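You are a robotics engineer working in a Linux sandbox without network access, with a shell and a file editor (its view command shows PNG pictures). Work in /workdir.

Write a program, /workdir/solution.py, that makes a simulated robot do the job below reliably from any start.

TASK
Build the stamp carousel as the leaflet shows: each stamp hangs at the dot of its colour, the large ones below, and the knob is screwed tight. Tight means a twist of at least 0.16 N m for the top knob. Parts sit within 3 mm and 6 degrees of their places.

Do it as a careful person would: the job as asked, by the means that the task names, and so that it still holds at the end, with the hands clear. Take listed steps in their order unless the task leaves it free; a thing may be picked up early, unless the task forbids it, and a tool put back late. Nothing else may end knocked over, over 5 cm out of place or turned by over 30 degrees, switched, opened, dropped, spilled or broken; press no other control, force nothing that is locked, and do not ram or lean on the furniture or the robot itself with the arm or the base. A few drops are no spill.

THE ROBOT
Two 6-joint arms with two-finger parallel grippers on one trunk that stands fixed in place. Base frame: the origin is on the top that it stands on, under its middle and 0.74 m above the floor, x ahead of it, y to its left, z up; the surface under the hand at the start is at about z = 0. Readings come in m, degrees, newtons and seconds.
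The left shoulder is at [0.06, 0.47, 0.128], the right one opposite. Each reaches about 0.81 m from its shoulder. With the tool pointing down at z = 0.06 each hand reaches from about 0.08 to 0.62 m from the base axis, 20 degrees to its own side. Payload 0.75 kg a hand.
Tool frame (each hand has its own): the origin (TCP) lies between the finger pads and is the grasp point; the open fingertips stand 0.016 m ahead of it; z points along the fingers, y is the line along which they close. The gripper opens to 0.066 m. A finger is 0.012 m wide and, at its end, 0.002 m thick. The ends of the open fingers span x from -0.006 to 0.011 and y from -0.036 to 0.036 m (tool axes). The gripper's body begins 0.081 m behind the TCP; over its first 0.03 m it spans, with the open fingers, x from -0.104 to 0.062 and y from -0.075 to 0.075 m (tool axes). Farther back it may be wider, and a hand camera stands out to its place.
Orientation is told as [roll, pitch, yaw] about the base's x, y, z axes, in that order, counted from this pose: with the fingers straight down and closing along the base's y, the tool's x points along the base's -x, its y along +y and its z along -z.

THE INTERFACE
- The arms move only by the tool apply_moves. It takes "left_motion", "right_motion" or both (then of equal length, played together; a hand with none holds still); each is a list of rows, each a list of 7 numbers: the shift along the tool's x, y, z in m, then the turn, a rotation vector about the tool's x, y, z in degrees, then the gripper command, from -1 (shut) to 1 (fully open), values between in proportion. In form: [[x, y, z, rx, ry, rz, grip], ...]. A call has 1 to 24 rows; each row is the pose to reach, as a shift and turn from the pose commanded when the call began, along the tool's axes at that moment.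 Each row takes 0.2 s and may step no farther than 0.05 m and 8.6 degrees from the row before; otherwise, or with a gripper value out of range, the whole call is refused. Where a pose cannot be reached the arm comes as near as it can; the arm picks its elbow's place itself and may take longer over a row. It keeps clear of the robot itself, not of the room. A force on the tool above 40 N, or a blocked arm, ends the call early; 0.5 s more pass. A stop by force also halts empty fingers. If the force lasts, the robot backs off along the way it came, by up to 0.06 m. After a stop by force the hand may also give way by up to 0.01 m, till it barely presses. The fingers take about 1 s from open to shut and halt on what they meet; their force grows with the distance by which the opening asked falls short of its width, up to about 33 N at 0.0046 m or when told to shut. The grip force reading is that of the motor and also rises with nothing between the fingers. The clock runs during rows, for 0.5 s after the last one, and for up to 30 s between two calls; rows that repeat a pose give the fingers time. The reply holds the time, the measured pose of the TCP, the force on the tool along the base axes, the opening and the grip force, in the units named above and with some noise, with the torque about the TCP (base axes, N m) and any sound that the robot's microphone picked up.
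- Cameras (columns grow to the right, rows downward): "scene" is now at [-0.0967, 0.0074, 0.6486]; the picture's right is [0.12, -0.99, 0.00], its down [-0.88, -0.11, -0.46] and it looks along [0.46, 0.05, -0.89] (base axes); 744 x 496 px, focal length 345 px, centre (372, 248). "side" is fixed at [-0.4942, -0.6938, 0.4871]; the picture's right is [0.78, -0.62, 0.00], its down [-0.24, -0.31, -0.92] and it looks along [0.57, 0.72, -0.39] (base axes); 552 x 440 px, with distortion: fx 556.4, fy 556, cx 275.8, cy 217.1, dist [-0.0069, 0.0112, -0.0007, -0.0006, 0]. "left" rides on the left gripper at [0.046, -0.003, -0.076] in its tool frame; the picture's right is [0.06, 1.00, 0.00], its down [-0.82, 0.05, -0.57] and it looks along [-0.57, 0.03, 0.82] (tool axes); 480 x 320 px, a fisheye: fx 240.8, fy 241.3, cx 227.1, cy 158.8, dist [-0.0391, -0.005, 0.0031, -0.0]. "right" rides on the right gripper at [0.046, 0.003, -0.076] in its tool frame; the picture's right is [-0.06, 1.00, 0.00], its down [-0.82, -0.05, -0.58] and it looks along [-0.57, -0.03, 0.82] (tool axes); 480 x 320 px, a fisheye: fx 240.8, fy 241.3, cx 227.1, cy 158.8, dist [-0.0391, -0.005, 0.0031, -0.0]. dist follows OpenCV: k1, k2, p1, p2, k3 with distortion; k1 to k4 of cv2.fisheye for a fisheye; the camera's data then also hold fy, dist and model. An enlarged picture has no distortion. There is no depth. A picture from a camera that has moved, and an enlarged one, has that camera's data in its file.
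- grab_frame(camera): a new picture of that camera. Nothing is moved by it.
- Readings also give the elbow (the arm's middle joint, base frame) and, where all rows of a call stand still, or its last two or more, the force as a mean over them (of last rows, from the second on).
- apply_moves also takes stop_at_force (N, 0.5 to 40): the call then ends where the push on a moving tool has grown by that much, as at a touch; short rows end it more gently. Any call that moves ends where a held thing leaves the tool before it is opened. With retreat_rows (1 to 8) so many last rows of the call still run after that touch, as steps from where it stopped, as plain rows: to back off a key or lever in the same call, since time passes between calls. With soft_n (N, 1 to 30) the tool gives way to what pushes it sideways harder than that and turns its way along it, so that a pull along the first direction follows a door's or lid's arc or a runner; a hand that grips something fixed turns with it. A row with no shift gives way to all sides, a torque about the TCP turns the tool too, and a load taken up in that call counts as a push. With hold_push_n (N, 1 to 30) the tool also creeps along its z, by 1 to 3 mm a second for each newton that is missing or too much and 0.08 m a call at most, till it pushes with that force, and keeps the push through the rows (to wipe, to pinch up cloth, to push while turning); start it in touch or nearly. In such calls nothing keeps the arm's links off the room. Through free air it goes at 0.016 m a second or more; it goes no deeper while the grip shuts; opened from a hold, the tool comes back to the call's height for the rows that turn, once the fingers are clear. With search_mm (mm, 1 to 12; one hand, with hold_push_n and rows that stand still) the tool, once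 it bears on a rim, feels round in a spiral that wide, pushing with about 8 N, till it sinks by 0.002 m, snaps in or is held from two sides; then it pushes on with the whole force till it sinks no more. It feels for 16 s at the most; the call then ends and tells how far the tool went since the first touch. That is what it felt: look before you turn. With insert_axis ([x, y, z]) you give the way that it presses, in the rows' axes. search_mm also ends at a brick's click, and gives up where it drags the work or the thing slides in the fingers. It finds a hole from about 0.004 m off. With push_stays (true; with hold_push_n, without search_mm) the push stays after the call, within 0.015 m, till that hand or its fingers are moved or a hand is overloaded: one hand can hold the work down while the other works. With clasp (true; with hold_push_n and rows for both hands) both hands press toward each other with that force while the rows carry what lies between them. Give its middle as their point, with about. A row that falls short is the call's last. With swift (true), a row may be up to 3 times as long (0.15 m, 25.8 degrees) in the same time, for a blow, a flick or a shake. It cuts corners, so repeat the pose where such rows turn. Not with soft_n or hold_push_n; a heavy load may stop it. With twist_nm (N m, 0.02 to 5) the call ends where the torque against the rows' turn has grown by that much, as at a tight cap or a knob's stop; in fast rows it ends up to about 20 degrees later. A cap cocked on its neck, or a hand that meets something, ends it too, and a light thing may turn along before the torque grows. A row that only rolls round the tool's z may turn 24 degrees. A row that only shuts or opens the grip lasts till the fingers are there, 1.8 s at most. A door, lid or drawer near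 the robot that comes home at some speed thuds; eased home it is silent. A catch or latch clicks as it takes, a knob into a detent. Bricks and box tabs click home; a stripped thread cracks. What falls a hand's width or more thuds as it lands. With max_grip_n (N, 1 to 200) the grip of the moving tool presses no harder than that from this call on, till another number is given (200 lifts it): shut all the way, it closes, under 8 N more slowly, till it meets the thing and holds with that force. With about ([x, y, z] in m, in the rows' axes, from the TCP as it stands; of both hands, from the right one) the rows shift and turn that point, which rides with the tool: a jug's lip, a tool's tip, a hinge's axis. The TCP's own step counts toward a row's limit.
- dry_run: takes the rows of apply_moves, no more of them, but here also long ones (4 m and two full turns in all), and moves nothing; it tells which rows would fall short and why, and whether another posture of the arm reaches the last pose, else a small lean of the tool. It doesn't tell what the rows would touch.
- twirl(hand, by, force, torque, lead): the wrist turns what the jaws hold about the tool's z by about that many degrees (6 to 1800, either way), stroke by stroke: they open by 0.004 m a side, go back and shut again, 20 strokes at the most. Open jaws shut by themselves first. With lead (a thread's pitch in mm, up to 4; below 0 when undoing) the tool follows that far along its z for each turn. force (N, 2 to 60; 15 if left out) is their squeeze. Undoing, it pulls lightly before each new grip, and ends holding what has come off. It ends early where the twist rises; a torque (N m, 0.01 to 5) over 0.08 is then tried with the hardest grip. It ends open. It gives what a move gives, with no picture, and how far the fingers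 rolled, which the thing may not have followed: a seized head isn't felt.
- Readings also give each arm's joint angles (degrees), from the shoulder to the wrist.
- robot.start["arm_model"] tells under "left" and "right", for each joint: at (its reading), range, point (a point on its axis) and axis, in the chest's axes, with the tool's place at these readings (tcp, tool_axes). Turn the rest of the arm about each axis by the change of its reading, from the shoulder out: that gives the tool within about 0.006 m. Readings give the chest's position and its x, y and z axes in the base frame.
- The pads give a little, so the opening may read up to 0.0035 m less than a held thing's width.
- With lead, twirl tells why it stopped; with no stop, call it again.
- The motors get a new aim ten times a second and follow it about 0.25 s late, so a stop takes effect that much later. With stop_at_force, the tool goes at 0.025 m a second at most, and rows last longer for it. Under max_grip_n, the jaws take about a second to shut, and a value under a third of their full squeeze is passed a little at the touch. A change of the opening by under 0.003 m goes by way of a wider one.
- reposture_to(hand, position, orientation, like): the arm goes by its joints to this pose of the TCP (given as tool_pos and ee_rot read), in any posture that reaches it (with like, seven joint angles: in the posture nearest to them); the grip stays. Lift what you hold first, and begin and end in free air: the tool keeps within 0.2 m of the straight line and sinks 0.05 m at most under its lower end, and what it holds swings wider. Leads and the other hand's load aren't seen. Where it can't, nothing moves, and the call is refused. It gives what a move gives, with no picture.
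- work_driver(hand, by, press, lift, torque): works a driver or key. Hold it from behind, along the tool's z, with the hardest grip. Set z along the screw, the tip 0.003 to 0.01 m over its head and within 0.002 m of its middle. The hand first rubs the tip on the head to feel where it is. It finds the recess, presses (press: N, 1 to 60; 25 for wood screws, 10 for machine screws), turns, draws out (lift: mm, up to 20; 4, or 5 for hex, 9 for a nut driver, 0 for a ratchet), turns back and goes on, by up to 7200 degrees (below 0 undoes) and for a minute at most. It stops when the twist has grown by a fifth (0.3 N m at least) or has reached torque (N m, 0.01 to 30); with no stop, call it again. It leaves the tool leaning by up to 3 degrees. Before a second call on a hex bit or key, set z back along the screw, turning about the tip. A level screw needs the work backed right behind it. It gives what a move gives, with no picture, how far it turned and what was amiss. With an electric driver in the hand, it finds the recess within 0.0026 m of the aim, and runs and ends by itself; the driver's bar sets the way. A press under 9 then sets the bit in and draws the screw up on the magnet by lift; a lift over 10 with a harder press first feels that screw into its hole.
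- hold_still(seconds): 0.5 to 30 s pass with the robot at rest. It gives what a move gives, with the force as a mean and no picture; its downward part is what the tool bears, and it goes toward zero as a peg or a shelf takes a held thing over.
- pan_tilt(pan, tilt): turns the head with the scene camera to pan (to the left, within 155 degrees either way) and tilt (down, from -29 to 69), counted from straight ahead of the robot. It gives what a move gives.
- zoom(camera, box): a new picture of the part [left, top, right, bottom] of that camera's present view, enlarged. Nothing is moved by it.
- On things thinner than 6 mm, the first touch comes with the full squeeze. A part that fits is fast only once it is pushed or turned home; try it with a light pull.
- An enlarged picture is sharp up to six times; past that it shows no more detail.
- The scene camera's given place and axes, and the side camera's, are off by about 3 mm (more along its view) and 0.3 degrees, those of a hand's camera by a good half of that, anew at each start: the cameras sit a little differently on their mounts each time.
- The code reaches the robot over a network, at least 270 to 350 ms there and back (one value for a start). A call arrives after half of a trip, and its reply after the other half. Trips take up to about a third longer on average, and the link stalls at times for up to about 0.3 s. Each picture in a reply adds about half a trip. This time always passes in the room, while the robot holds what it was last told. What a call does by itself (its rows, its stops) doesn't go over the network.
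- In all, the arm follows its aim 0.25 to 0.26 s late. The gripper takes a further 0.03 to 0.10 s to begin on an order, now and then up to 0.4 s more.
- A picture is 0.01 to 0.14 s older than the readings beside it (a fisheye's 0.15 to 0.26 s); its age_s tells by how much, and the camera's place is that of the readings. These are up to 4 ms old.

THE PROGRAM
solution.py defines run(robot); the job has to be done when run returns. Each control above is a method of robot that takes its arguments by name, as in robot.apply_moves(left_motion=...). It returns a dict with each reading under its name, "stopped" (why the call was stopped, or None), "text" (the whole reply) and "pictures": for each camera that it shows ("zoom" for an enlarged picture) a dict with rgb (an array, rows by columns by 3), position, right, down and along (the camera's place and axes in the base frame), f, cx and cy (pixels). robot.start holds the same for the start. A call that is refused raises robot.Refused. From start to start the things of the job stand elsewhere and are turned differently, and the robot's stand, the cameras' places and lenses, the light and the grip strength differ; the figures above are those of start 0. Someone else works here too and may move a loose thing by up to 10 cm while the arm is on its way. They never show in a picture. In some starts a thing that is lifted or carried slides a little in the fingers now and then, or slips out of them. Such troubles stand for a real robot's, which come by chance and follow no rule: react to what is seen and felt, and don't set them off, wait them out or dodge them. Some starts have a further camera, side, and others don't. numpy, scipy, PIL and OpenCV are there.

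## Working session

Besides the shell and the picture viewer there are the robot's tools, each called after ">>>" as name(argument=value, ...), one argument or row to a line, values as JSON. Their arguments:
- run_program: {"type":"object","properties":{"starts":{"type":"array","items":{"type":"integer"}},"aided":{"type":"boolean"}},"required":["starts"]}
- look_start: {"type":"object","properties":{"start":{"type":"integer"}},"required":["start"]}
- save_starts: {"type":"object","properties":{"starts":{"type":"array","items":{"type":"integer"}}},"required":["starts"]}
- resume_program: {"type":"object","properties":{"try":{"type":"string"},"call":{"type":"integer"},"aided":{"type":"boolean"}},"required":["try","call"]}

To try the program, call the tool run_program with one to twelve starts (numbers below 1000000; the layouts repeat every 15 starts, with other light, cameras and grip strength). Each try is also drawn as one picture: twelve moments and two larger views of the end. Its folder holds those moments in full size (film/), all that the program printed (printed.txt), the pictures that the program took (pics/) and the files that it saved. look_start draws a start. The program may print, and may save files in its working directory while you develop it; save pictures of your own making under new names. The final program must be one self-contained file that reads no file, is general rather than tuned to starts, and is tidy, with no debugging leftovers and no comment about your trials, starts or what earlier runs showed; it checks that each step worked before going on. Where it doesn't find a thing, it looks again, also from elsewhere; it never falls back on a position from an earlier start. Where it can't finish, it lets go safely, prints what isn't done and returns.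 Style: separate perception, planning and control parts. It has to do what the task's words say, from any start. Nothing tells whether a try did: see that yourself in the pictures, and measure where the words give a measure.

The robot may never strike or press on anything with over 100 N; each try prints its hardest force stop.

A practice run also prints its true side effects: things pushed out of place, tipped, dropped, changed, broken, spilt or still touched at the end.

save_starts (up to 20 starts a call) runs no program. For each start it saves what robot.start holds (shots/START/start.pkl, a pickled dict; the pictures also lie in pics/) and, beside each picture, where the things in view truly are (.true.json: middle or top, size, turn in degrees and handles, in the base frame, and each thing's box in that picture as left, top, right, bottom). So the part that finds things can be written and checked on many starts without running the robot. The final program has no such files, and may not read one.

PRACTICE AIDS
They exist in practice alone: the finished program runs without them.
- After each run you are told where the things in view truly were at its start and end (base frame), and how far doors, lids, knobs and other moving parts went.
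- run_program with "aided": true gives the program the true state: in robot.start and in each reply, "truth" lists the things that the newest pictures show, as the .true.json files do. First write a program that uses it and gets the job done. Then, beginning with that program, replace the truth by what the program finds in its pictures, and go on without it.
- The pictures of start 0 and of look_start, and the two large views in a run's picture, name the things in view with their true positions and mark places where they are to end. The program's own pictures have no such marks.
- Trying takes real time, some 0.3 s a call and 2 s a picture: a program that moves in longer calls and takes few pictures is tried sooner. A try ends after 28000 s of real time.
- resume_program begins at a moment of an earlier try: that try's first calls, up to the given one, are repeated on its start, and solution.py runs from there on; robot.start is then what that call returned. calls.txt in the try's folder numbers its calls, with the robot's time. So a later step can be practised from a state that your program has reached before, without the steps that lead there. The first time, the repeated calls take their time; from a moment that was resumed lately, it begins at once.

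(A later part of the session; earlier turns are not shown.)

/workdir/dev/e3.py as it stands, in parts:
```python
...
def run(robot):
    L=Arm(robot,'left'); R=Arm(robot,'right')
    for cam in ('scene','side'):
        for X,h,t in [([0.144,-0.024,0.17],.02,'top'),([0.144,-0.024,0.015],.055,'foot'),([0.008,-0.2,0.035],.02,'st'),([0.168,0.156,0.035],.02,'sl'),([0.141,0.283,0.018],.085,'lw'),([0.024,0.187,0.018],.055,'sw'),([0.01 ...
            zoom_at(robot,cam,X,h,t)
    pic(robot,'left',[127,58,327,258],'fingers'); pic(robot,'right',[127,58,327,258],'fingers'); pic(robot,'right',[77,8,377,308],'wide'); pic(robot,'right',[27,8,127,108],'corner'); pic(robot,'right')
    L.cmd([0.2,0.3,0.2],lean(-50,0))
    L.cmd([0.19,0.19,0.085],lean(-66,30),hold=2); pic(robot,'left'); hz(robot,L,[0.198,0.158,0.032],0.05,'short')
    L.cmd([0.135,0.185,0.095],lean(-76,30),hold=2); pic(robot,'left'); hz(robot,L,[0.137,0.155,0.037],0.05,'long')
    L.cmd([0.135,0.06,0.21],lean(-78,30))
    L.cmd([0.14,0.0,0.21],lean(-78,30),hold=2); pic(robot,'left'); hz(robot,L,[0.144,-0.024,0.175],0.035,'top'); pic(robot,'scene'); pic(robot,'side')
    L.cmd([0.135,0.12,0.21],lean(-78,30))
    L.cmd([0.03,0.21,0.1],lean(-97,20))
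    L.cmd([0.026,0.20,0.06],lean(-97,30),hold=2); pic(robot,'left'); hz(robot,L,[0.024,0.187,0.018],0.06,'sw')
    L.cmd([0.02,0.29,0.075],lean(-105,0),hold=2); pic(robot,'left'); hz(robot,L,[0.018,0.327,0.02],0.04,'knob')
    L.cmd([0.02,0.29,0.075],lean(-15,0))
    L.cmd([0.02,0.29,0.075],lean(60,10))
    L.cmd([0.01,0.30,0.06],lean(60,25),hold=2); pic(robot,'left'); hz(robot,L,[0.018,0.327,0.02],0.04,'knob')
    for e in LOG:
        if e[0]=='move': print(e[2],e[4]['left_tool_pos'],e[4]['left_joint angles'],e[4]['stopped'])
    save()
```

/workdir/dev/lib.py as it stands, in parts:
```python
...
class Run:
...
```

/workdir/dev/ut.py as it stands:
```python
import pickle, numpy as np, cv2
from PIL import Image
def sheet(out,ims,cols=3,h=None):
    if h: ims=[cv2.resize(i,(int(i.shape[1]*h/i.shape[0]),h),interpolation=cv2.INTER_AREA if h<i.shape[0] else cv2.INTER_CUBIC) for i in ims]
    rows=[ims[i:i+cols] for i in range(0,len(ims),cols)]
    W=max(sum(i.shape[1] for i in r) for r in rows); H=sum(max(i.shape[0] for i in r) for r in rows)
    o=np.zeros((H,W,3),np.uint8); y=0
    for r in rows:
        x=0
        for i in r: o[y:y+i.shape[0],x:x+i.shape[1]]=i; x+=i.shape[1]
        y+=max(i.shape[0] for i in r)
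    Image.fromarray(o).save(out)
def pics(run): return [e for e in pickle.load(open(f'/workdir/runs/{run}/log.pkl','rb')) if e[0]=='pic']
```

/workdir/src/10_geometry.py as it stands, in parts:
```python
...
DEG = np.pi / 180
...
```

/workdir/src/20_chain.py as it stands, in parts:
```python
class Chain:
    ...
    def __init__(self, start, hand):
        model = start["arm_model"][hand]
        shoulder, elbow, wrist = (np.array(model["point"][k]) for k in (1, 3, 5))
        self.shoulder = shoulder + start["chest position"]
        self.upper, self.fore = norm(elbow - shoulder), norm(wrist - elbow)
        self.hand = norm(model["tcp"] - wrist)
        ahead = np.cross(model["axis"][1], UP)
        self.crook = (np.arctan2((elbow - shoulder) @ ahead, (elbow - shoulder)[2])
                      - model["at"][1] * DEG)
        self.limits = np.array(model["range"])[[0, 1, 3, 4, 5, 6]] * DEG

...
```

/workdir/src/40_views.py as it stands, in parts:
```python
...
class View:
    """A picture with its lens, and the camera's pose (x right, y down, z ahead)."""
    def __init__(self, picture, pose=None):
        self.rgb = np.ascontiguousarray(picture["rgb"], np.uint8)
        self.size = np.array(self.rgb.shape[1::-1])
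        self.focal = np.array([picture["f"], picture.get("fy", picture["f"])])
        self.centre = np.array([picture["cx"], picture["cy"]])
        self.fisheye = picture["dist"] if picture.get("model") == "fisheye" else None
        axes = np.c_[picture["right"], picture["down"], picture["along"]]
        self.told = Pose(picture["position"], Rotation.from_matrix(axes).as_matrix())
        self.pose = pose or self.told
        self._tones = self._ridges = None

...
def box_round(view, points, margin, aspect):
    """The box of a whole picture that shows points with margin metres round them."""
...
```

View /workdir/pics/a.png

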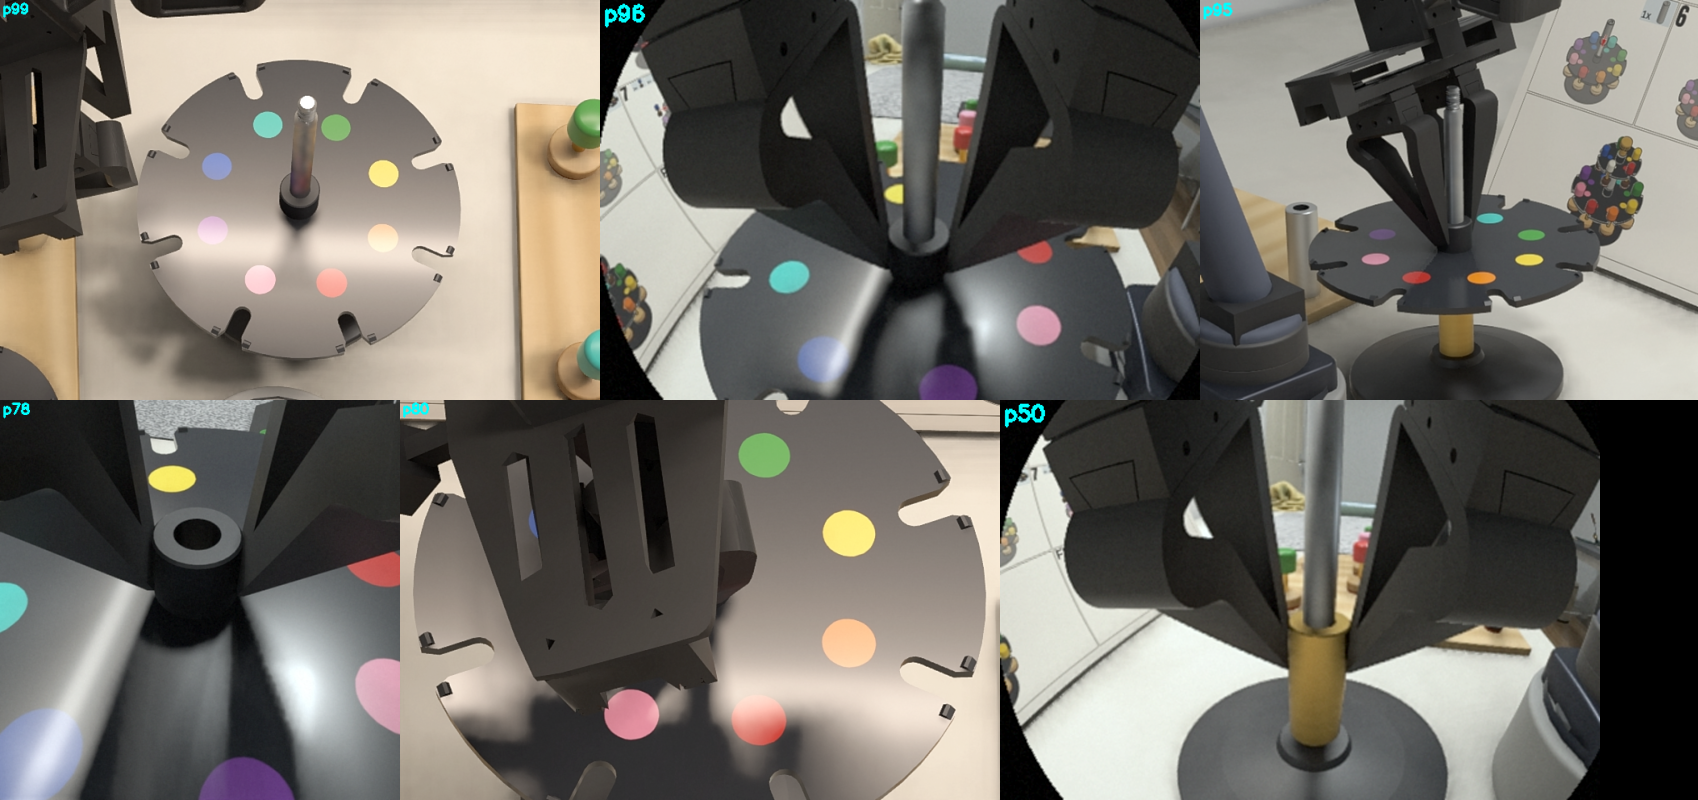

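```bash
cd /workdir && cat > dev/an9.py <<'EOF'
from lib import *
import json
r=Run('007_start1')
last=None
for call,hand,q0,qc,q,ok,load,pose,force,w in r.moves:
    if ok and (call<41 or 52<call<87): print(call,'dcmd',np.round((qc-last)/DEG,2) if last is not None else '','dq',np.round((q-q0)/DEG,2),'cmd-meas',np.round((qc-q)/DEG,2),np.round(load[1:5],1))
    last=qc
for i in range(15):
    T=json.load(open(f'/workdir/shots/{i}/pics/000_scene.true.json'))['things']
    f=[t for t in T if t['name']=='carousel foot'][0]['centre']
    print(i,f,'L %.3f R %.3f'%(np.hypot(f[0]-.06,f[1]-.47),np.hypot(f[0]-.06,f[1]+.47)))
EOF
python3 dev/an9.py | cut -c1-200
```

```text
6 dcmd [  0.74   7.41   9.54  -1.34 -47.48   5.24] dq [  0.44   7.74   9.83  -2.33 -47.99   5.32] cmd-meas [ 0.17 -0.12 -0.24 -0.01 -0.06 -0.03] [3.1 3.1 0.  0.3]
8 dcmd [ 0.5   4.31  1.94 -1.33 -5.88  1.52] dq [ 0.21  4.45  1.72 -0.65 -5.68  0.85] cmd-meas [ 0.63 -0.13 -0.14 -0.95 -0.28  1.02] [3.2 2.8 0.  0.3]
9 dcmd [-0.04  0.35  0.1   0.13 -0.35  0.01] dq [ 0.08  0.5   0.08 -0.02 -0.58  0.01] cmd-meas [ 0.51 -0.28 -0.12 -0.8  -0.06  1.03] [3.3 2.8 0.  0.3]
10 dcmd [ 0.05 -0.79 -0.61  0.    0.24  0.  ] dq [ 0.28 -0.12  0.08 -1.18  0.07  1.37] cmd-meas [ 0.28 -0.94 -0.81  0.38  0.11 -0.34] [3.2 2.8 0.  0.3]
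11 dcmd [ 0.07 -0.03 -0.08 -0.29  0.04  0.21] dq [ 0.14 -0.03 -0.08 -0.1   0.41  0.22] cmd-meas [ 0.21 -0.94 -0.81  0.19 -0.26 -0.35] [3.2 2.8 0.  0.3]
12 dcmd [-0.55 -0.01 -0.03  0.3  -0.2  -0.41] dq [-0.04 -0.01 -0.05  1.   -0.26 -1.01] cmd-meas [-0.29 -0.94 -0.79 -0.52 -0.19  0.25] [3.2 2.8 0.  0.3]
13 dcmd [-0.14 -0.03  0.68  0.57 -0.09 -0.66] dq [-0.24 -0.03  0.17  0.48 -0.45 -0.76] cmd-meas [-0.2  -0.94 -0.27 -0.43  0.17  0.35] [3.2 2.8 0.  0.3]
15 dcmd [ 0.5   0.75 -0.61 -0.19  0.01  0.31] dq [ 0.43  0.15 -0.09 -1.61  0.12  1.95] cmd-meas [ 0.12 -0.15 -0.93  0.53 -0.04 -0.71] [3.2 2.8 0.  0.3]
16 dcmd [-0.41  0.04 -0.13 -0.4   0.2   0.37] dq [-0.02  0.07 -0.06 -0.23  0.21 -0.14] cmd-meas [-0.27 -0.17 -1.    0.37 -0.05 -0.19] [3.2 2.8 0.  0.3]
17 dcmd [ 0.49  0.   -0.11 -0.14  0.11  0.09] dq [ 0.04  0.07 -0.3  -0.13  0.43  0.42] cmd-meas [ 0.17 -0.23 -0.81  0.36 -0.37 -0.53] [3.3 2.8 0.  0.3]
19 dcmd [-0.11 -3.   -1.54  0.81  3.92 -1.05] dq [-0.   -2.41 -1.11  0.49  3.82 -0.33] cmd-meas [-0.   -0.85 -1.06  0.14 -0.3  -0.44] [3.2 3.  0.  0.3]
21 dcmd [-15.32  12.05 -51.03   1.75  39.18  -1.82] dq [-14.85  11.57 -50.77   1.66  39.01  -1.85] cmd-meas [-0.37 -0.26 -1.45  0.08 -0.16 -0.18] [5.  3.8 0.  0.3]
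22 dcmd [-0.04  0.06  3.5  -0.04 -3.04  0.16] dq [-0.11  0.18  2.38 -0.2  -2.84  0.01] cmd-meas [-0.3  -0.37 -0.32  0.23 -0.35 -0.04] [5.  3.8 0.  0.3]
24 dcmd [ 0.49  0.08  1.06 -0.25 -1.21  0.07] dq [ 0.07  0.21  0.71 -0.18 -0.91  0.12] cmd-meas [ 0.17 -0.38 -0.18  0.24 -0.56 -0.13] [5.  3.7 0.  0.3]
26 dcmd [ 0.08  0.2  -1.11 -0.13  0.68  0.1 ] dq [ 0.14  0.34 -0.07  0.29  0.17 -0.02] cmd-meas [ 0.17 -0.38 -1.38 -0.12 -0.08  0.01] [5.  3.7 0.  0.3]
27 dcmd [-0.64  0.21 -0.48  0.33  0.48 -0.49] dq [-0.13  0.28 -0.71  0.21  0.62 -0.4 ] cmd-meas [-0.34 -0.46 -1.16 -0.   -0.22 -0.09] [5.1 3.7 0.  0.3]
28 dcmd [ 0.   -0.88  0.23 -0.18 -0.2   0.27] dq [-0.02 -0.   -0.01 -0.47 -0.07  0.23] cmd-meas [-0.31 -1.34 -0.92  0.29 -0.35 -0.05] [5.1 3.7 0.  0.3]
29 dcmd [ 0.58 -0.03  0.21 -0.08 -0.03  0.21] dq [ 0.07 -0.05  0.03 -0.06 -0.28  0.26] cmd-meas [ 0.2  -1.32 -0.74  0.27 -0.1  -0.09] [5.1 3.7 0.  0.3]
30 dcmd [ 0.07 -0.11  0.44 -0.22 -0.11  0.15] dq [ 0.01 -0.05  0.29  0.1  -0.34 -0.05] cmd-meas [ 0.26 -1.38 -0.59 -0.06  0.13  0.1 ] [5.1 3.7 0.  0.3]
31 dcmd [-0.16 -0.1  -0.27  0.14  0.05 -0.14] dq [ 0.05 -0.03  0.11 -0.12  0.32  0.12] cmd-meas [ 0.04 -1.46 -0.97  0.2  -0.14 -0.16] [5.1 3.7 0.  0.3]
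35 dcmd [ 0.11  1.04 -0.61 -0.02  0.28  0.04] dq [ 0.1   0.1  -0.19  0.02 -0.05  0.1 ] cmd-meas [ 0.19 -0.38 -1.46  0.05  0.09 -0.01] [5.1 3.7 0.  0.3]
36 dcmd [-0.5   0.02 -0.04  0.13  0.01 -0.26] dq [-0.04  0.03 -0.13  0.38  0.08 -0.25] cmd-meas [-0.26 -0.39 -1.37 -0.21  0.02 -0.02] [5.1 3.7 0.  0.3]
37 dcmd [-0.13 -0.13  0.69  0.11 -0.28 -0.18] dq [-0.1  -0.    0.02 -0.01 -0.01 -0.17] cmd-meas [-0.29 -0.52 -0.7  -0.09 -0.24 -0.03] [5.1 3.7 0.  0.3]
38 dcmd [ 0.34  0.11 -0.36 -0.06 -0.02  0.23] dq [-0.02  0.11 -0.18 -0.03  0.28 -0.08] cmd-meas [ 0.08 -0.51 -0.88 -0.12 -0.54  0.28] [5.1 3.7 0.  0.3]
39 dcmd [ 0.21 -0.84  0.43 -0.13 -0.03  0.15] dq [ 0.08  0.01  0.02 -0.13 -0.43  0.22] cmd-meas [ 0.2  -1.37 -0.47 -0.12 -0.14  0.22] [5.1 3.7 0.  0.3]
40 dcmd [-0.44 -0.14  0.26  0.12 -0.24 -0.28] dq [-0.08  0.01 -0.02  0.41 -0.   -0.3 ] cmd-meas [-0.16 -1.52 -0.19 -0.41 -0.38  0.24] [ 5.1  3.7 -0.   0.3]
54 dcmd [ 11.02 -22.8   32.69  -0.56   2.75   1.17] dq [ 11.07 -24.54  32.73  -0.67   3.57   1.12] cmd-meas [ 0.09  0.62 -0.23  0.06 -0.61 -0.13] [1.2 3.1 0.  0.2]
56 dcmd [ 0.07  5.21  3.18 -0.34 -8.34  0.55] dq [ 0.39  5.53  3.08 -0.53 -8.66  0.76] cmd-meas [ 0.1   0.38 -0.27  0.03 -0.29  0.14] [1.4 2.8 0.  0.2]
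57 dcmd [-0.45  0.37  0.33 -0.02 -0.89 -0.14] dq [ 0.01  0.74  0.22 -0.04 -1.16 -0.03] cmd-meas [-0.36  0.01 -0.16  0.05 -0.01  0.03] [1.4 2.7 0.  0.2]
58 dcmd [-0.05  0.06  0.04  0.08  0.23 -0.05] dq [-0.06  0.04  0.1  -0.42 -0.02  0.7 ] cmd-meas [-0.35  0.03 -0.23  0.56  0.23 -0.72] [1.4 2.7 0.  0.2]
59 dcmd [ 0.49  0.05  0.01 -0.02  0.08  0.13] dq [ 0.24  0.01 -0.02 -0.08  0.31  0.3 ] cmd-meas [-0.1   0.06 -0.2   0.62  0.   -0.89] [1.4 2.7 0.  0.2]
61 dcmd [ 0.19  0.05 -0.63 -0.11 -0.12  0.43] dq [ 0.28  0.35 -0.15  0.26  0.08  0.48] cmd-meas [-0.01 -0.07 -0.78  0.12 -0.36 -0.6 ] [1.4 2.7 0.  0.2]
63 dcmd [-0.34 -3.86 -1.83  1.03  5.33 -1.28] dq [ 0.02 -3.6  -1.49  0.21  5.08 -0.31] cmd-meas [-0.2  -0.29 -1.08  0.16 -0.17 -0.35] [1.3 2.9 0.  0.2]
65 dcmd [-11.83  39.18 -77.92   0.8   38.87  -2.19] dq [-11.51  39.28 -77.49   0.91  38.53  -2.3 ] cmd-meas [-0.25 -0.12 -1.58  0.03 -0.09 -0.01] [5.6 3.6 0.  0.2]
66 dcmd [ 0.48  0.04  3.5  -0.11 -3.01  0.17] dq [-0.01  0.29  2.27 -0.12 -2.76  0.03] cmd-meas [ 0.24 -0.38 -0.35  0.03 -0.34  0.12] [5.6 3.6 0.  0.2]
67 dcmd [-0.01  0.07 -0.81  0.04  0.2  -0.2 ] dq [-0.    0.05  0.04  0.01  0.01 -0.  ] cmd-meas [ 0.22 -0.36 -1.21  0.06 -0.15 -0.08] [5.6 3.6 0.  0.2]
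68 dcmd [ 0.05  0.06 -0.11 -0.02  0.17  0.1 ] dq [ 0.04  0.11 -0.08 -0.08  0.07 -0.03] cmd-meas [ 0.23 -0.41 -1.24  0.12 -0.05  0.05] [5.6 3.6 0.  0.2]
69 dcmd [ 0.05 -0.34 -0.06 -0.04 -0.14  0.12] dq [-0.02 -0.   -0.32  0.07  0.12  0.05] cmd-meas [ 0.3  -0.75 -0.98  0.01 -0.31  0.12] [5.6 3.6 0.  0.2]
70 dcmd [ 0.03 -0.5   0.79  0.02 -0.14  0.01] dq [ 0.02  0.03 -0.05 -0.01  0.03  0.03] cmd-meas [ 0.3  -1.28 -0.13  0.03 -0.47  0.1 ] [5.6 3.6 0.  0.2]
71 dcmd [ 0.03 -0.09  0.08 -0.01 -0.07  0.05] dq [ 0.   -0.02  0.03 -0.   -0.01  0.  ] cmd-meas [ 0.33 -1.35 -0.08  0.02 -0.54  0.15] [5.6 3.6 0.  0.2]
72 dcmd [ 0.03 -0.01  0.07 -0.01 -0.07  0.05] dq [ 0.01  0.    0.01 -0.   -0.02  0.01] cmd-meas [ 0.35 -1.36 -0.03  0.01 -0.59  0.19] [5.6 3.6 0.  0.2]
74 dcmd [-0.02  0.83  1.1   0.14 -1.17  0.18] dq [ 0.03  0.13  1.18  0.28 -1.55 -0.02] cmd-meas [ 0.38 -0.51 -0.26 -0.17 -0.23  0.53] [ 5.6  3.6 -0.   0.2]
76 dcmd [-0.05 -0.   -0.69  0.07  0.16 -0.27] dq [ 0.08  0.29 -0.25 -0.13  0.31  0.08] cmd-meas [ 0.32 -0.65 -0.87  0.09 -0.42  0.18] [5.6 3.6 0.  0.2]
77 dcmd [ 0.06 -0.84 -0.19 -0.09  0.19  0.17] dq [ 0.08 -0.12 -0.01 -0.03  0.03  0.08] cmd-meas [ 0.3  -1.38 -1.06  0.03 -0.26  0.26] [5.6 3.6 0.  0.2]
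81 dcmd [ 0.02  0.9   0.55 -0.03 -0.34  0.07] dq [ 0.14  0.15 -0.21  0.08 -0.56  0.18] cmd-meas [ 0.24 -0.52 -0.31 -0.01 -0.16  0.17] [5.6 3.6 0.  0.2]
82 dcmd [-0.53 -1.13  0.75  0.05 -0.4  -0.1 ] dq [-0.12  0.01  0.36  0.03  0.03 -0.02] cmd-meas [-0.17 -1.66  0.08  0.01 -0.59  0.09] [5.6 3.6 0.  0.2]
83 dcmd [ 0.34  0.08 -0.88  0.03  0.44  0.04] dq [-0.01  0.    0.15 -0.07 -0.15 -0.08] cmd-meas [ 0.18 -1.58 -0.95  0.12 -0.    0.21] [5.6 3.6 0.  0.2]
84 dcmd [ 0.18 -0.03 -0.08 -0.1   0.09  0.05] dq [ 0.02 -0.01 -0.02 -0.03  0.13  0.13] cmd-meas [ 0.33 -1.59 -1.01  0.05 -0.05  0.13] [5.6 3.6 0.  0.2]
85 dcmd [ 0.02  0.3  -0.17 -0.02  0.2   0.1 ] dq [ 0.01 -0.05  0.05 -0.02 -0.2   0.01] cmd-meas [ 0.35 -1.24 -1.23  0.05  0.35  0.22] [5.6 3.6 0.  0.2]
86 dcmd [ 0.02 -0.39  0.14 -0.01 -0.15  0.02] dq [-0.04  0.01 -0.19  0.15  0.57 -0.09] cmd-meas [ 0.41 -1.64 -0.9  -0.11 -0.37  0.32] [5.6 3.6 0.  0.2]
0 [0.144, -0.024, 0.09] L 0.501 R 0.454
1 [0.138, -0.006, 0.09] L 0.482 R 0.471
2 [0.16, -0.04, 0.09] L 0.520 R 0.441
3 [0.131, 0.017, 0.09] L 0.459 R 0.492
4 [0.149, 0.024, 0.09] L 0.455 R 0.502
5 [0.138, 0.009, 0.09] L 0.468 R 0.485
6 [0.145, -0.037, 0.09] L 0.514 R 0.441
7 [0.162, -0.022, 0.09] L 0.502 R 0.459
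8 [0.173, 0.015, 0.09] L 0.469 R 0.498
9 [0.16, -0.045, 0.09] L 0.525 R 0.437
10 [0.155, -0.007, 0.09] L 0.486 R 0.473
11 [0.143, -0.016, 0.09] L 0.493 R 0.462
12 [0.147, -0.023, 0.09] L 0.501 R 0.455
13 [0.143, 0.009, 0.09] L 0.468 R 0.486
14 [0.165, 0.016, 0.09] L 0.466 R 0.497
```

```bash
cd /workdir && cat > dev/an9.py <<'EOF'
from lib import *
I=[]
for i in range(15):
    s=pickle.load(open(f'/workdir/shots/{i}/start.pkl','rb')); im=s['pictures']['scene']['rgb'].copy(); cv2.putText(im,str(i),(5,40),0,1.4,(255,0,0),3); I.append(im)
    print(i,s['head pan, tilt'],np.round(s['pictures']['scene']['position'],3).tolist(),round(s['pictures']['scene']['f']),s['left_tool_pos'],s['left_ee_rot'],s['right_tool_pos'],s['right_ee_rot'],s['chest position'],list(s['pictures']),s['pictures']['scene'].get('dist'))
sheet('/workdir/pics/a.png',I,4,330)
EOF
python3 dev/an9.py
```

```text
0 [6.8, 62.5] [-0.097, 0.007, 0.649] 345 [0.3948, 0.4704, 0.2026] [0.0, 0.9, -0.2] [0.3626, -0.3791, 0.3032] [-0.4, 1.0, 0.1] [-0.0, -0.0001, 0.128] ['scene', 'right', 'left', 'side'] None
1 [2.9, 68.8] [-0.104, 0.003, 0.642] 370 [0.3958, 0.4701, 0.2811] [0.1, 1.1, -0.2] [0.3611, -0.4335, 0.2885] [-0.2, 1.0, 0.1] [0.0, 0.0001, 0.128] ['scene', 'right', 'left', 'side'] None
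2 [2.2, 66.1] [-0.101, 0.002, 0.645] 384 [0.3959, 0.4685, 0.2795] [0.1, 1.1, 0.0] [0.3096, -0.3641, 0.2867] [-0.4, 0.8, 0.2] [0.0002, 0.0001, 0.1281] ['scene', 'right', 'left', 'side'] None
3 [-2.1, 67.7] [-0.103, -0.002, 0.643] 290 [0.3958, 0.4691, 0.2773] [0.1, 1.2, 0.1] [0.36, -0.4769, 0.2847] [-0.1, 1.1, 0.0] [0.0002, 0.0002, 0.128] ['scene', 'right', 'left', 'side'] None
4 [-0.7, 68.8] [-0.104, -0.001, 0.642] 329 [0.394, 0.4689, 0.2019] [0.1, 1.2, 0.1] [0.3052, -0.4299, 0.3292] [-0.2, 0.8, 0.0] [-0.0, -0.0001, 0.1281] ['scene', 'right', 'left', 'side'] None
5 [10.1, 65.7] [-0.101, 0.01, 0.645] 337 [0.2881, -0.002, 0.2155] [1.2, 0.6, -0.4] [0.3464, -0.4395, 0.2794] [-0.1, 1.0, 0.0] [-0.0, 0.0001, 0.128] ['scene', 'right', 'left', 'side'] None
6 [12.6, 68.8] [-0.105, 0.012, 0.642] 303 [0.3954, 0.4698, 0.242] [0.1, 1.2, -0.4] [0.321, -0.3702, 0.2497] [-0.4, 0.9, 0.1] [-0.0001, -0.0, 0.128] ['scene', 'right', 'left', 'side'] None
7 [5.6, 66.0] [-0.101, 0.006, 0.645] 366 [0.3944, 0.4703, 0.202] [0.1, 1.1, -0.3] [0.2823, -0.3941, 0.3181] [-0.4, 0.9, 0.0] [0.0, 0.0001, 0.1279] ['scene', 'right', 'left', 'side'] None
8 [7.4, 68.2] [-0.104, 0.007, 0.643] 364 [0.394, 0.4719, 0.2017] [-0.1, 1.2, 0.1] [0.3213, -0.3663, 0.3367] [-0.3, 0.9, 0.0] [0.0, -0.0, 0.1279] ['scene', 'right', 'left', 'side'] None
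9 [7.6, 63.2] [-0.098, 0.008, 0.648] 339 [0.395, 0.4689, 0.2326] [0.1, 1.2, -0.1] [0.3242, -0.445, 0.2401] [-0.2, 0.9, 0.1] [-0.0, 0.0001, 0.1279] ['scene', 'right', 'left', 'side'] None
10 [-9.8, 68.8] [-0.105, -0.01, 0.642] 297 [0.3945, 0.4692, 0.2024] [0.1, 1.0, 0.0] [0.2962, -0.3798, 0.3108] [-0.4, 0.9, 0.1] [0.0001, 0.0, 0.128] ['scene', 'right', 'left', 'side'] None
11 [2.3, 68.8] [-0.104, 0.002, 0.642] 317 [0.3945, 0.4687, 0.2019] [0.1, 1.1, 0.0] [0.3452, -0.3613, 0.3174] [-0.4, 0.9, 0.1] [-0.0002, -0.0, 0.1279] ['scene', 'right', 'left', 'side'] None
12 [0.8, 67.1] [-0.102, 0.001, 0.644] 373 [0.3959, 0.4708, 0.2641] [0.1, 1.1, 0.3] [0.3618, -0.4362, 0.2706] [-0.2, 1.0, 0.0] [-0.0001, -0.0001, 0.128] ['scene', 'right', 'left', 'side'] None
13 [11.5, 68.8] [-0.105, 0.011, 0.642] 283 [0.3944, 0.4684, 0.2018] [0.1, 1.2, 0.0] [0.2753, -0.3155, 0.3467] [-0.6, 0.8, 0.1] [0.0, 0.0001, 0.1278] ['scene', 'right', 'left', 'side'] None
14 [5.7, 63.1] [-0.097, 0.006, 0.648] 278 [0.394, 0.4698, 0.2019] [0.1, 1.2, 0.1] [0.2646, -0.3249, 0.3432] [-0.6, 0.8, 0.1] [-0.0, 0.0001, 0.128] ['scene', 'right', 'left', 'side'] None
```

View /workdir/pics/a.png

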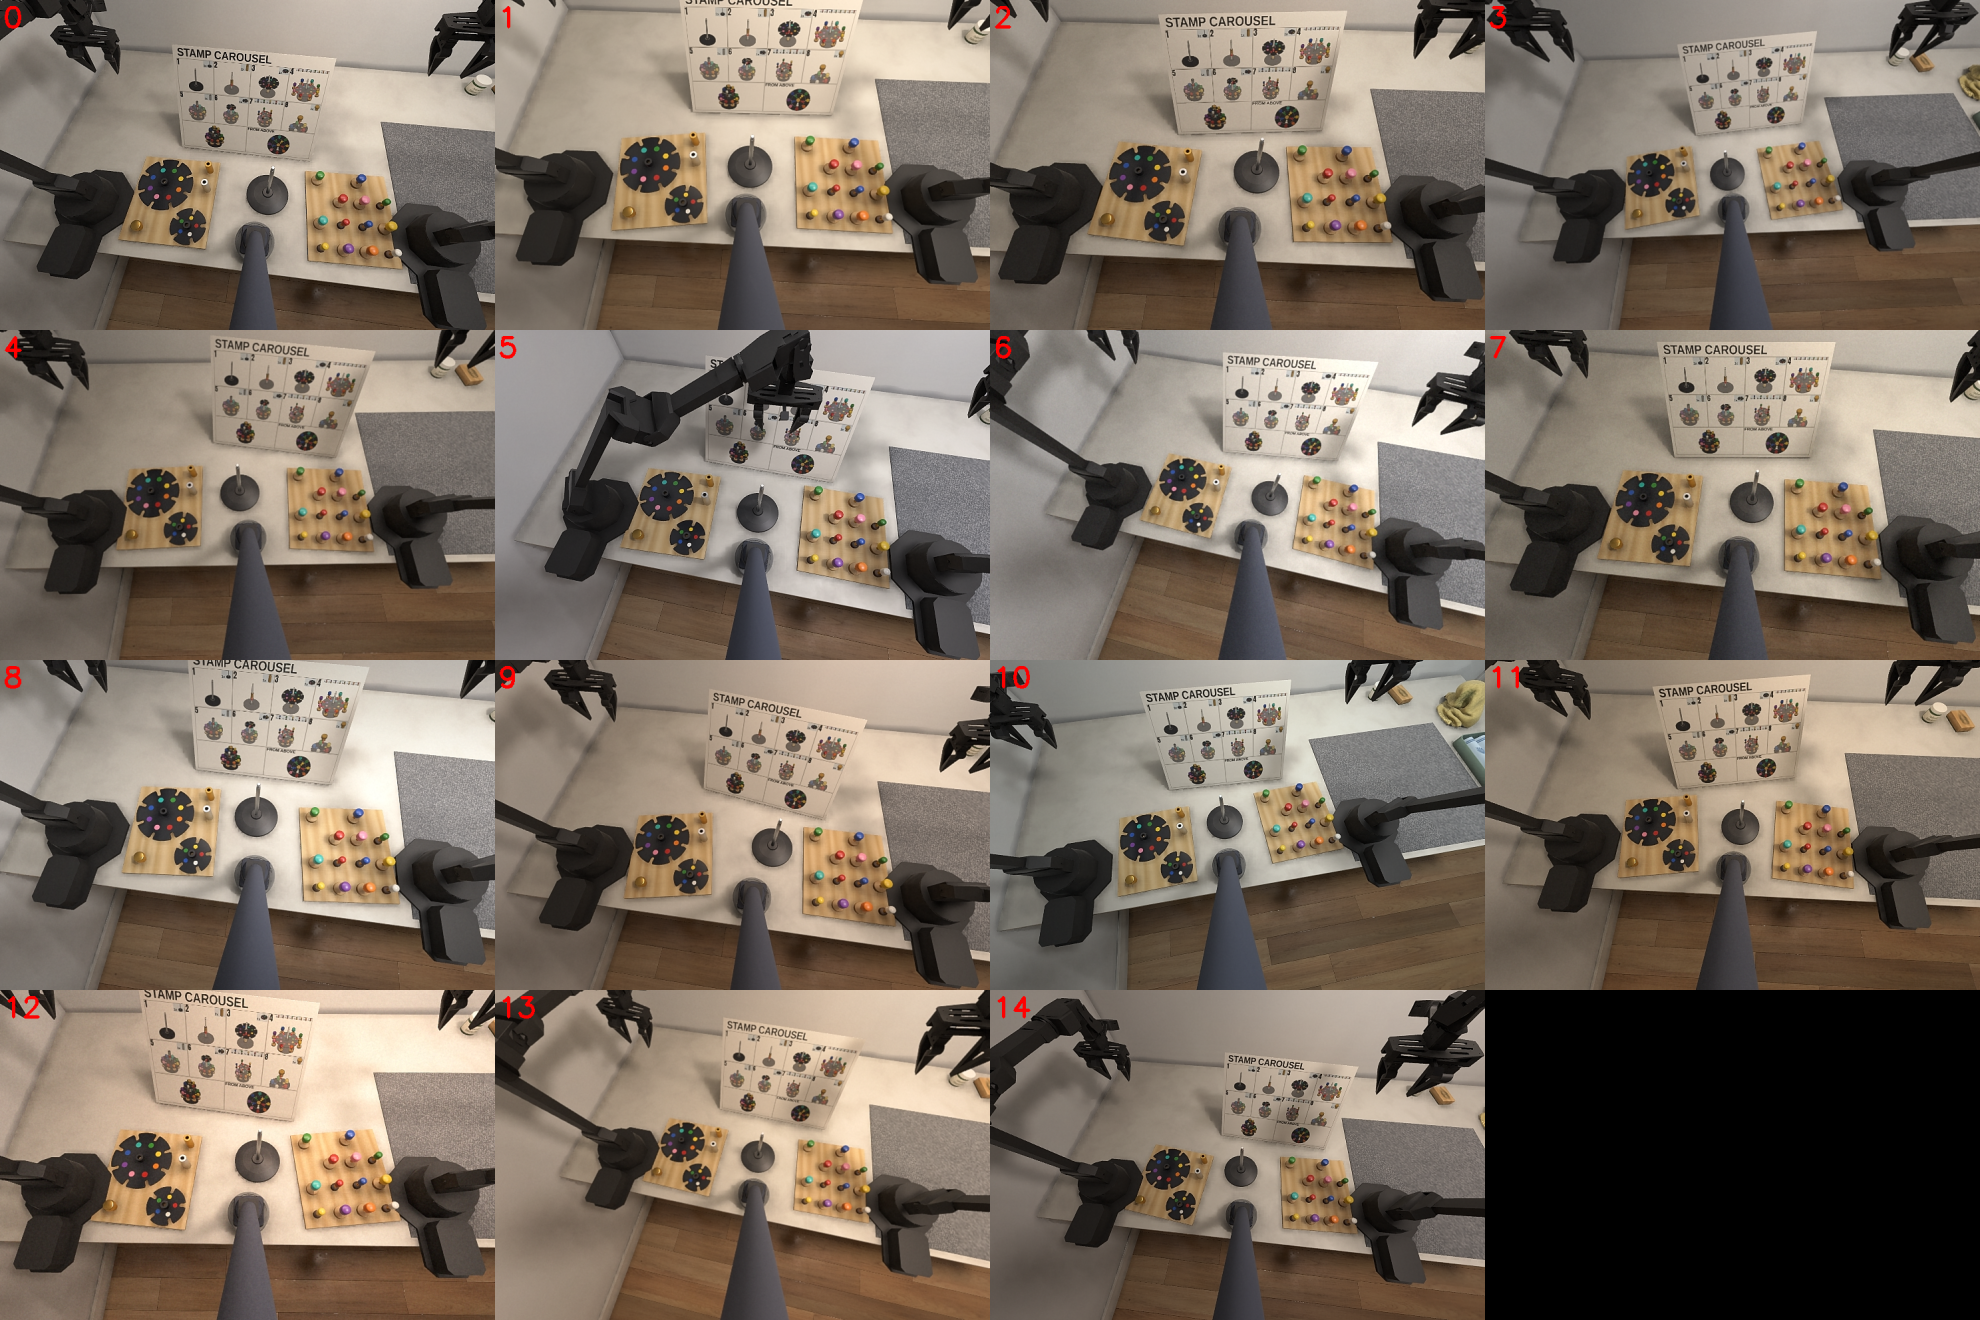

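```bash
cd /workdir && cat > dev/e6.py <<'EOF'


def run(robot):
    robot.pan_tilt(pan=0,tilt=68)
    v=View(robot.grab_frame(camera='scene')['pictures']['scene'])
    for c in [(.11,-.24,.03),(.11,0,.03),(.11,.24,.03),(.33,0,.1)]:
        robot.zoom(camera='scene',box=box_round(v,np.array(c),.17,1.5))
    if 'side' in robot.start['pictures']:
        s=View(robot.start['pictures']['side']); robot.zoom(camera='side',box=box_round(s,np.array([.33,0,.1]),.22,552/440))
EOF
./mk dev/e6.py
```

```text
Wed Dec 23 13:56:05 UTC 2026
```

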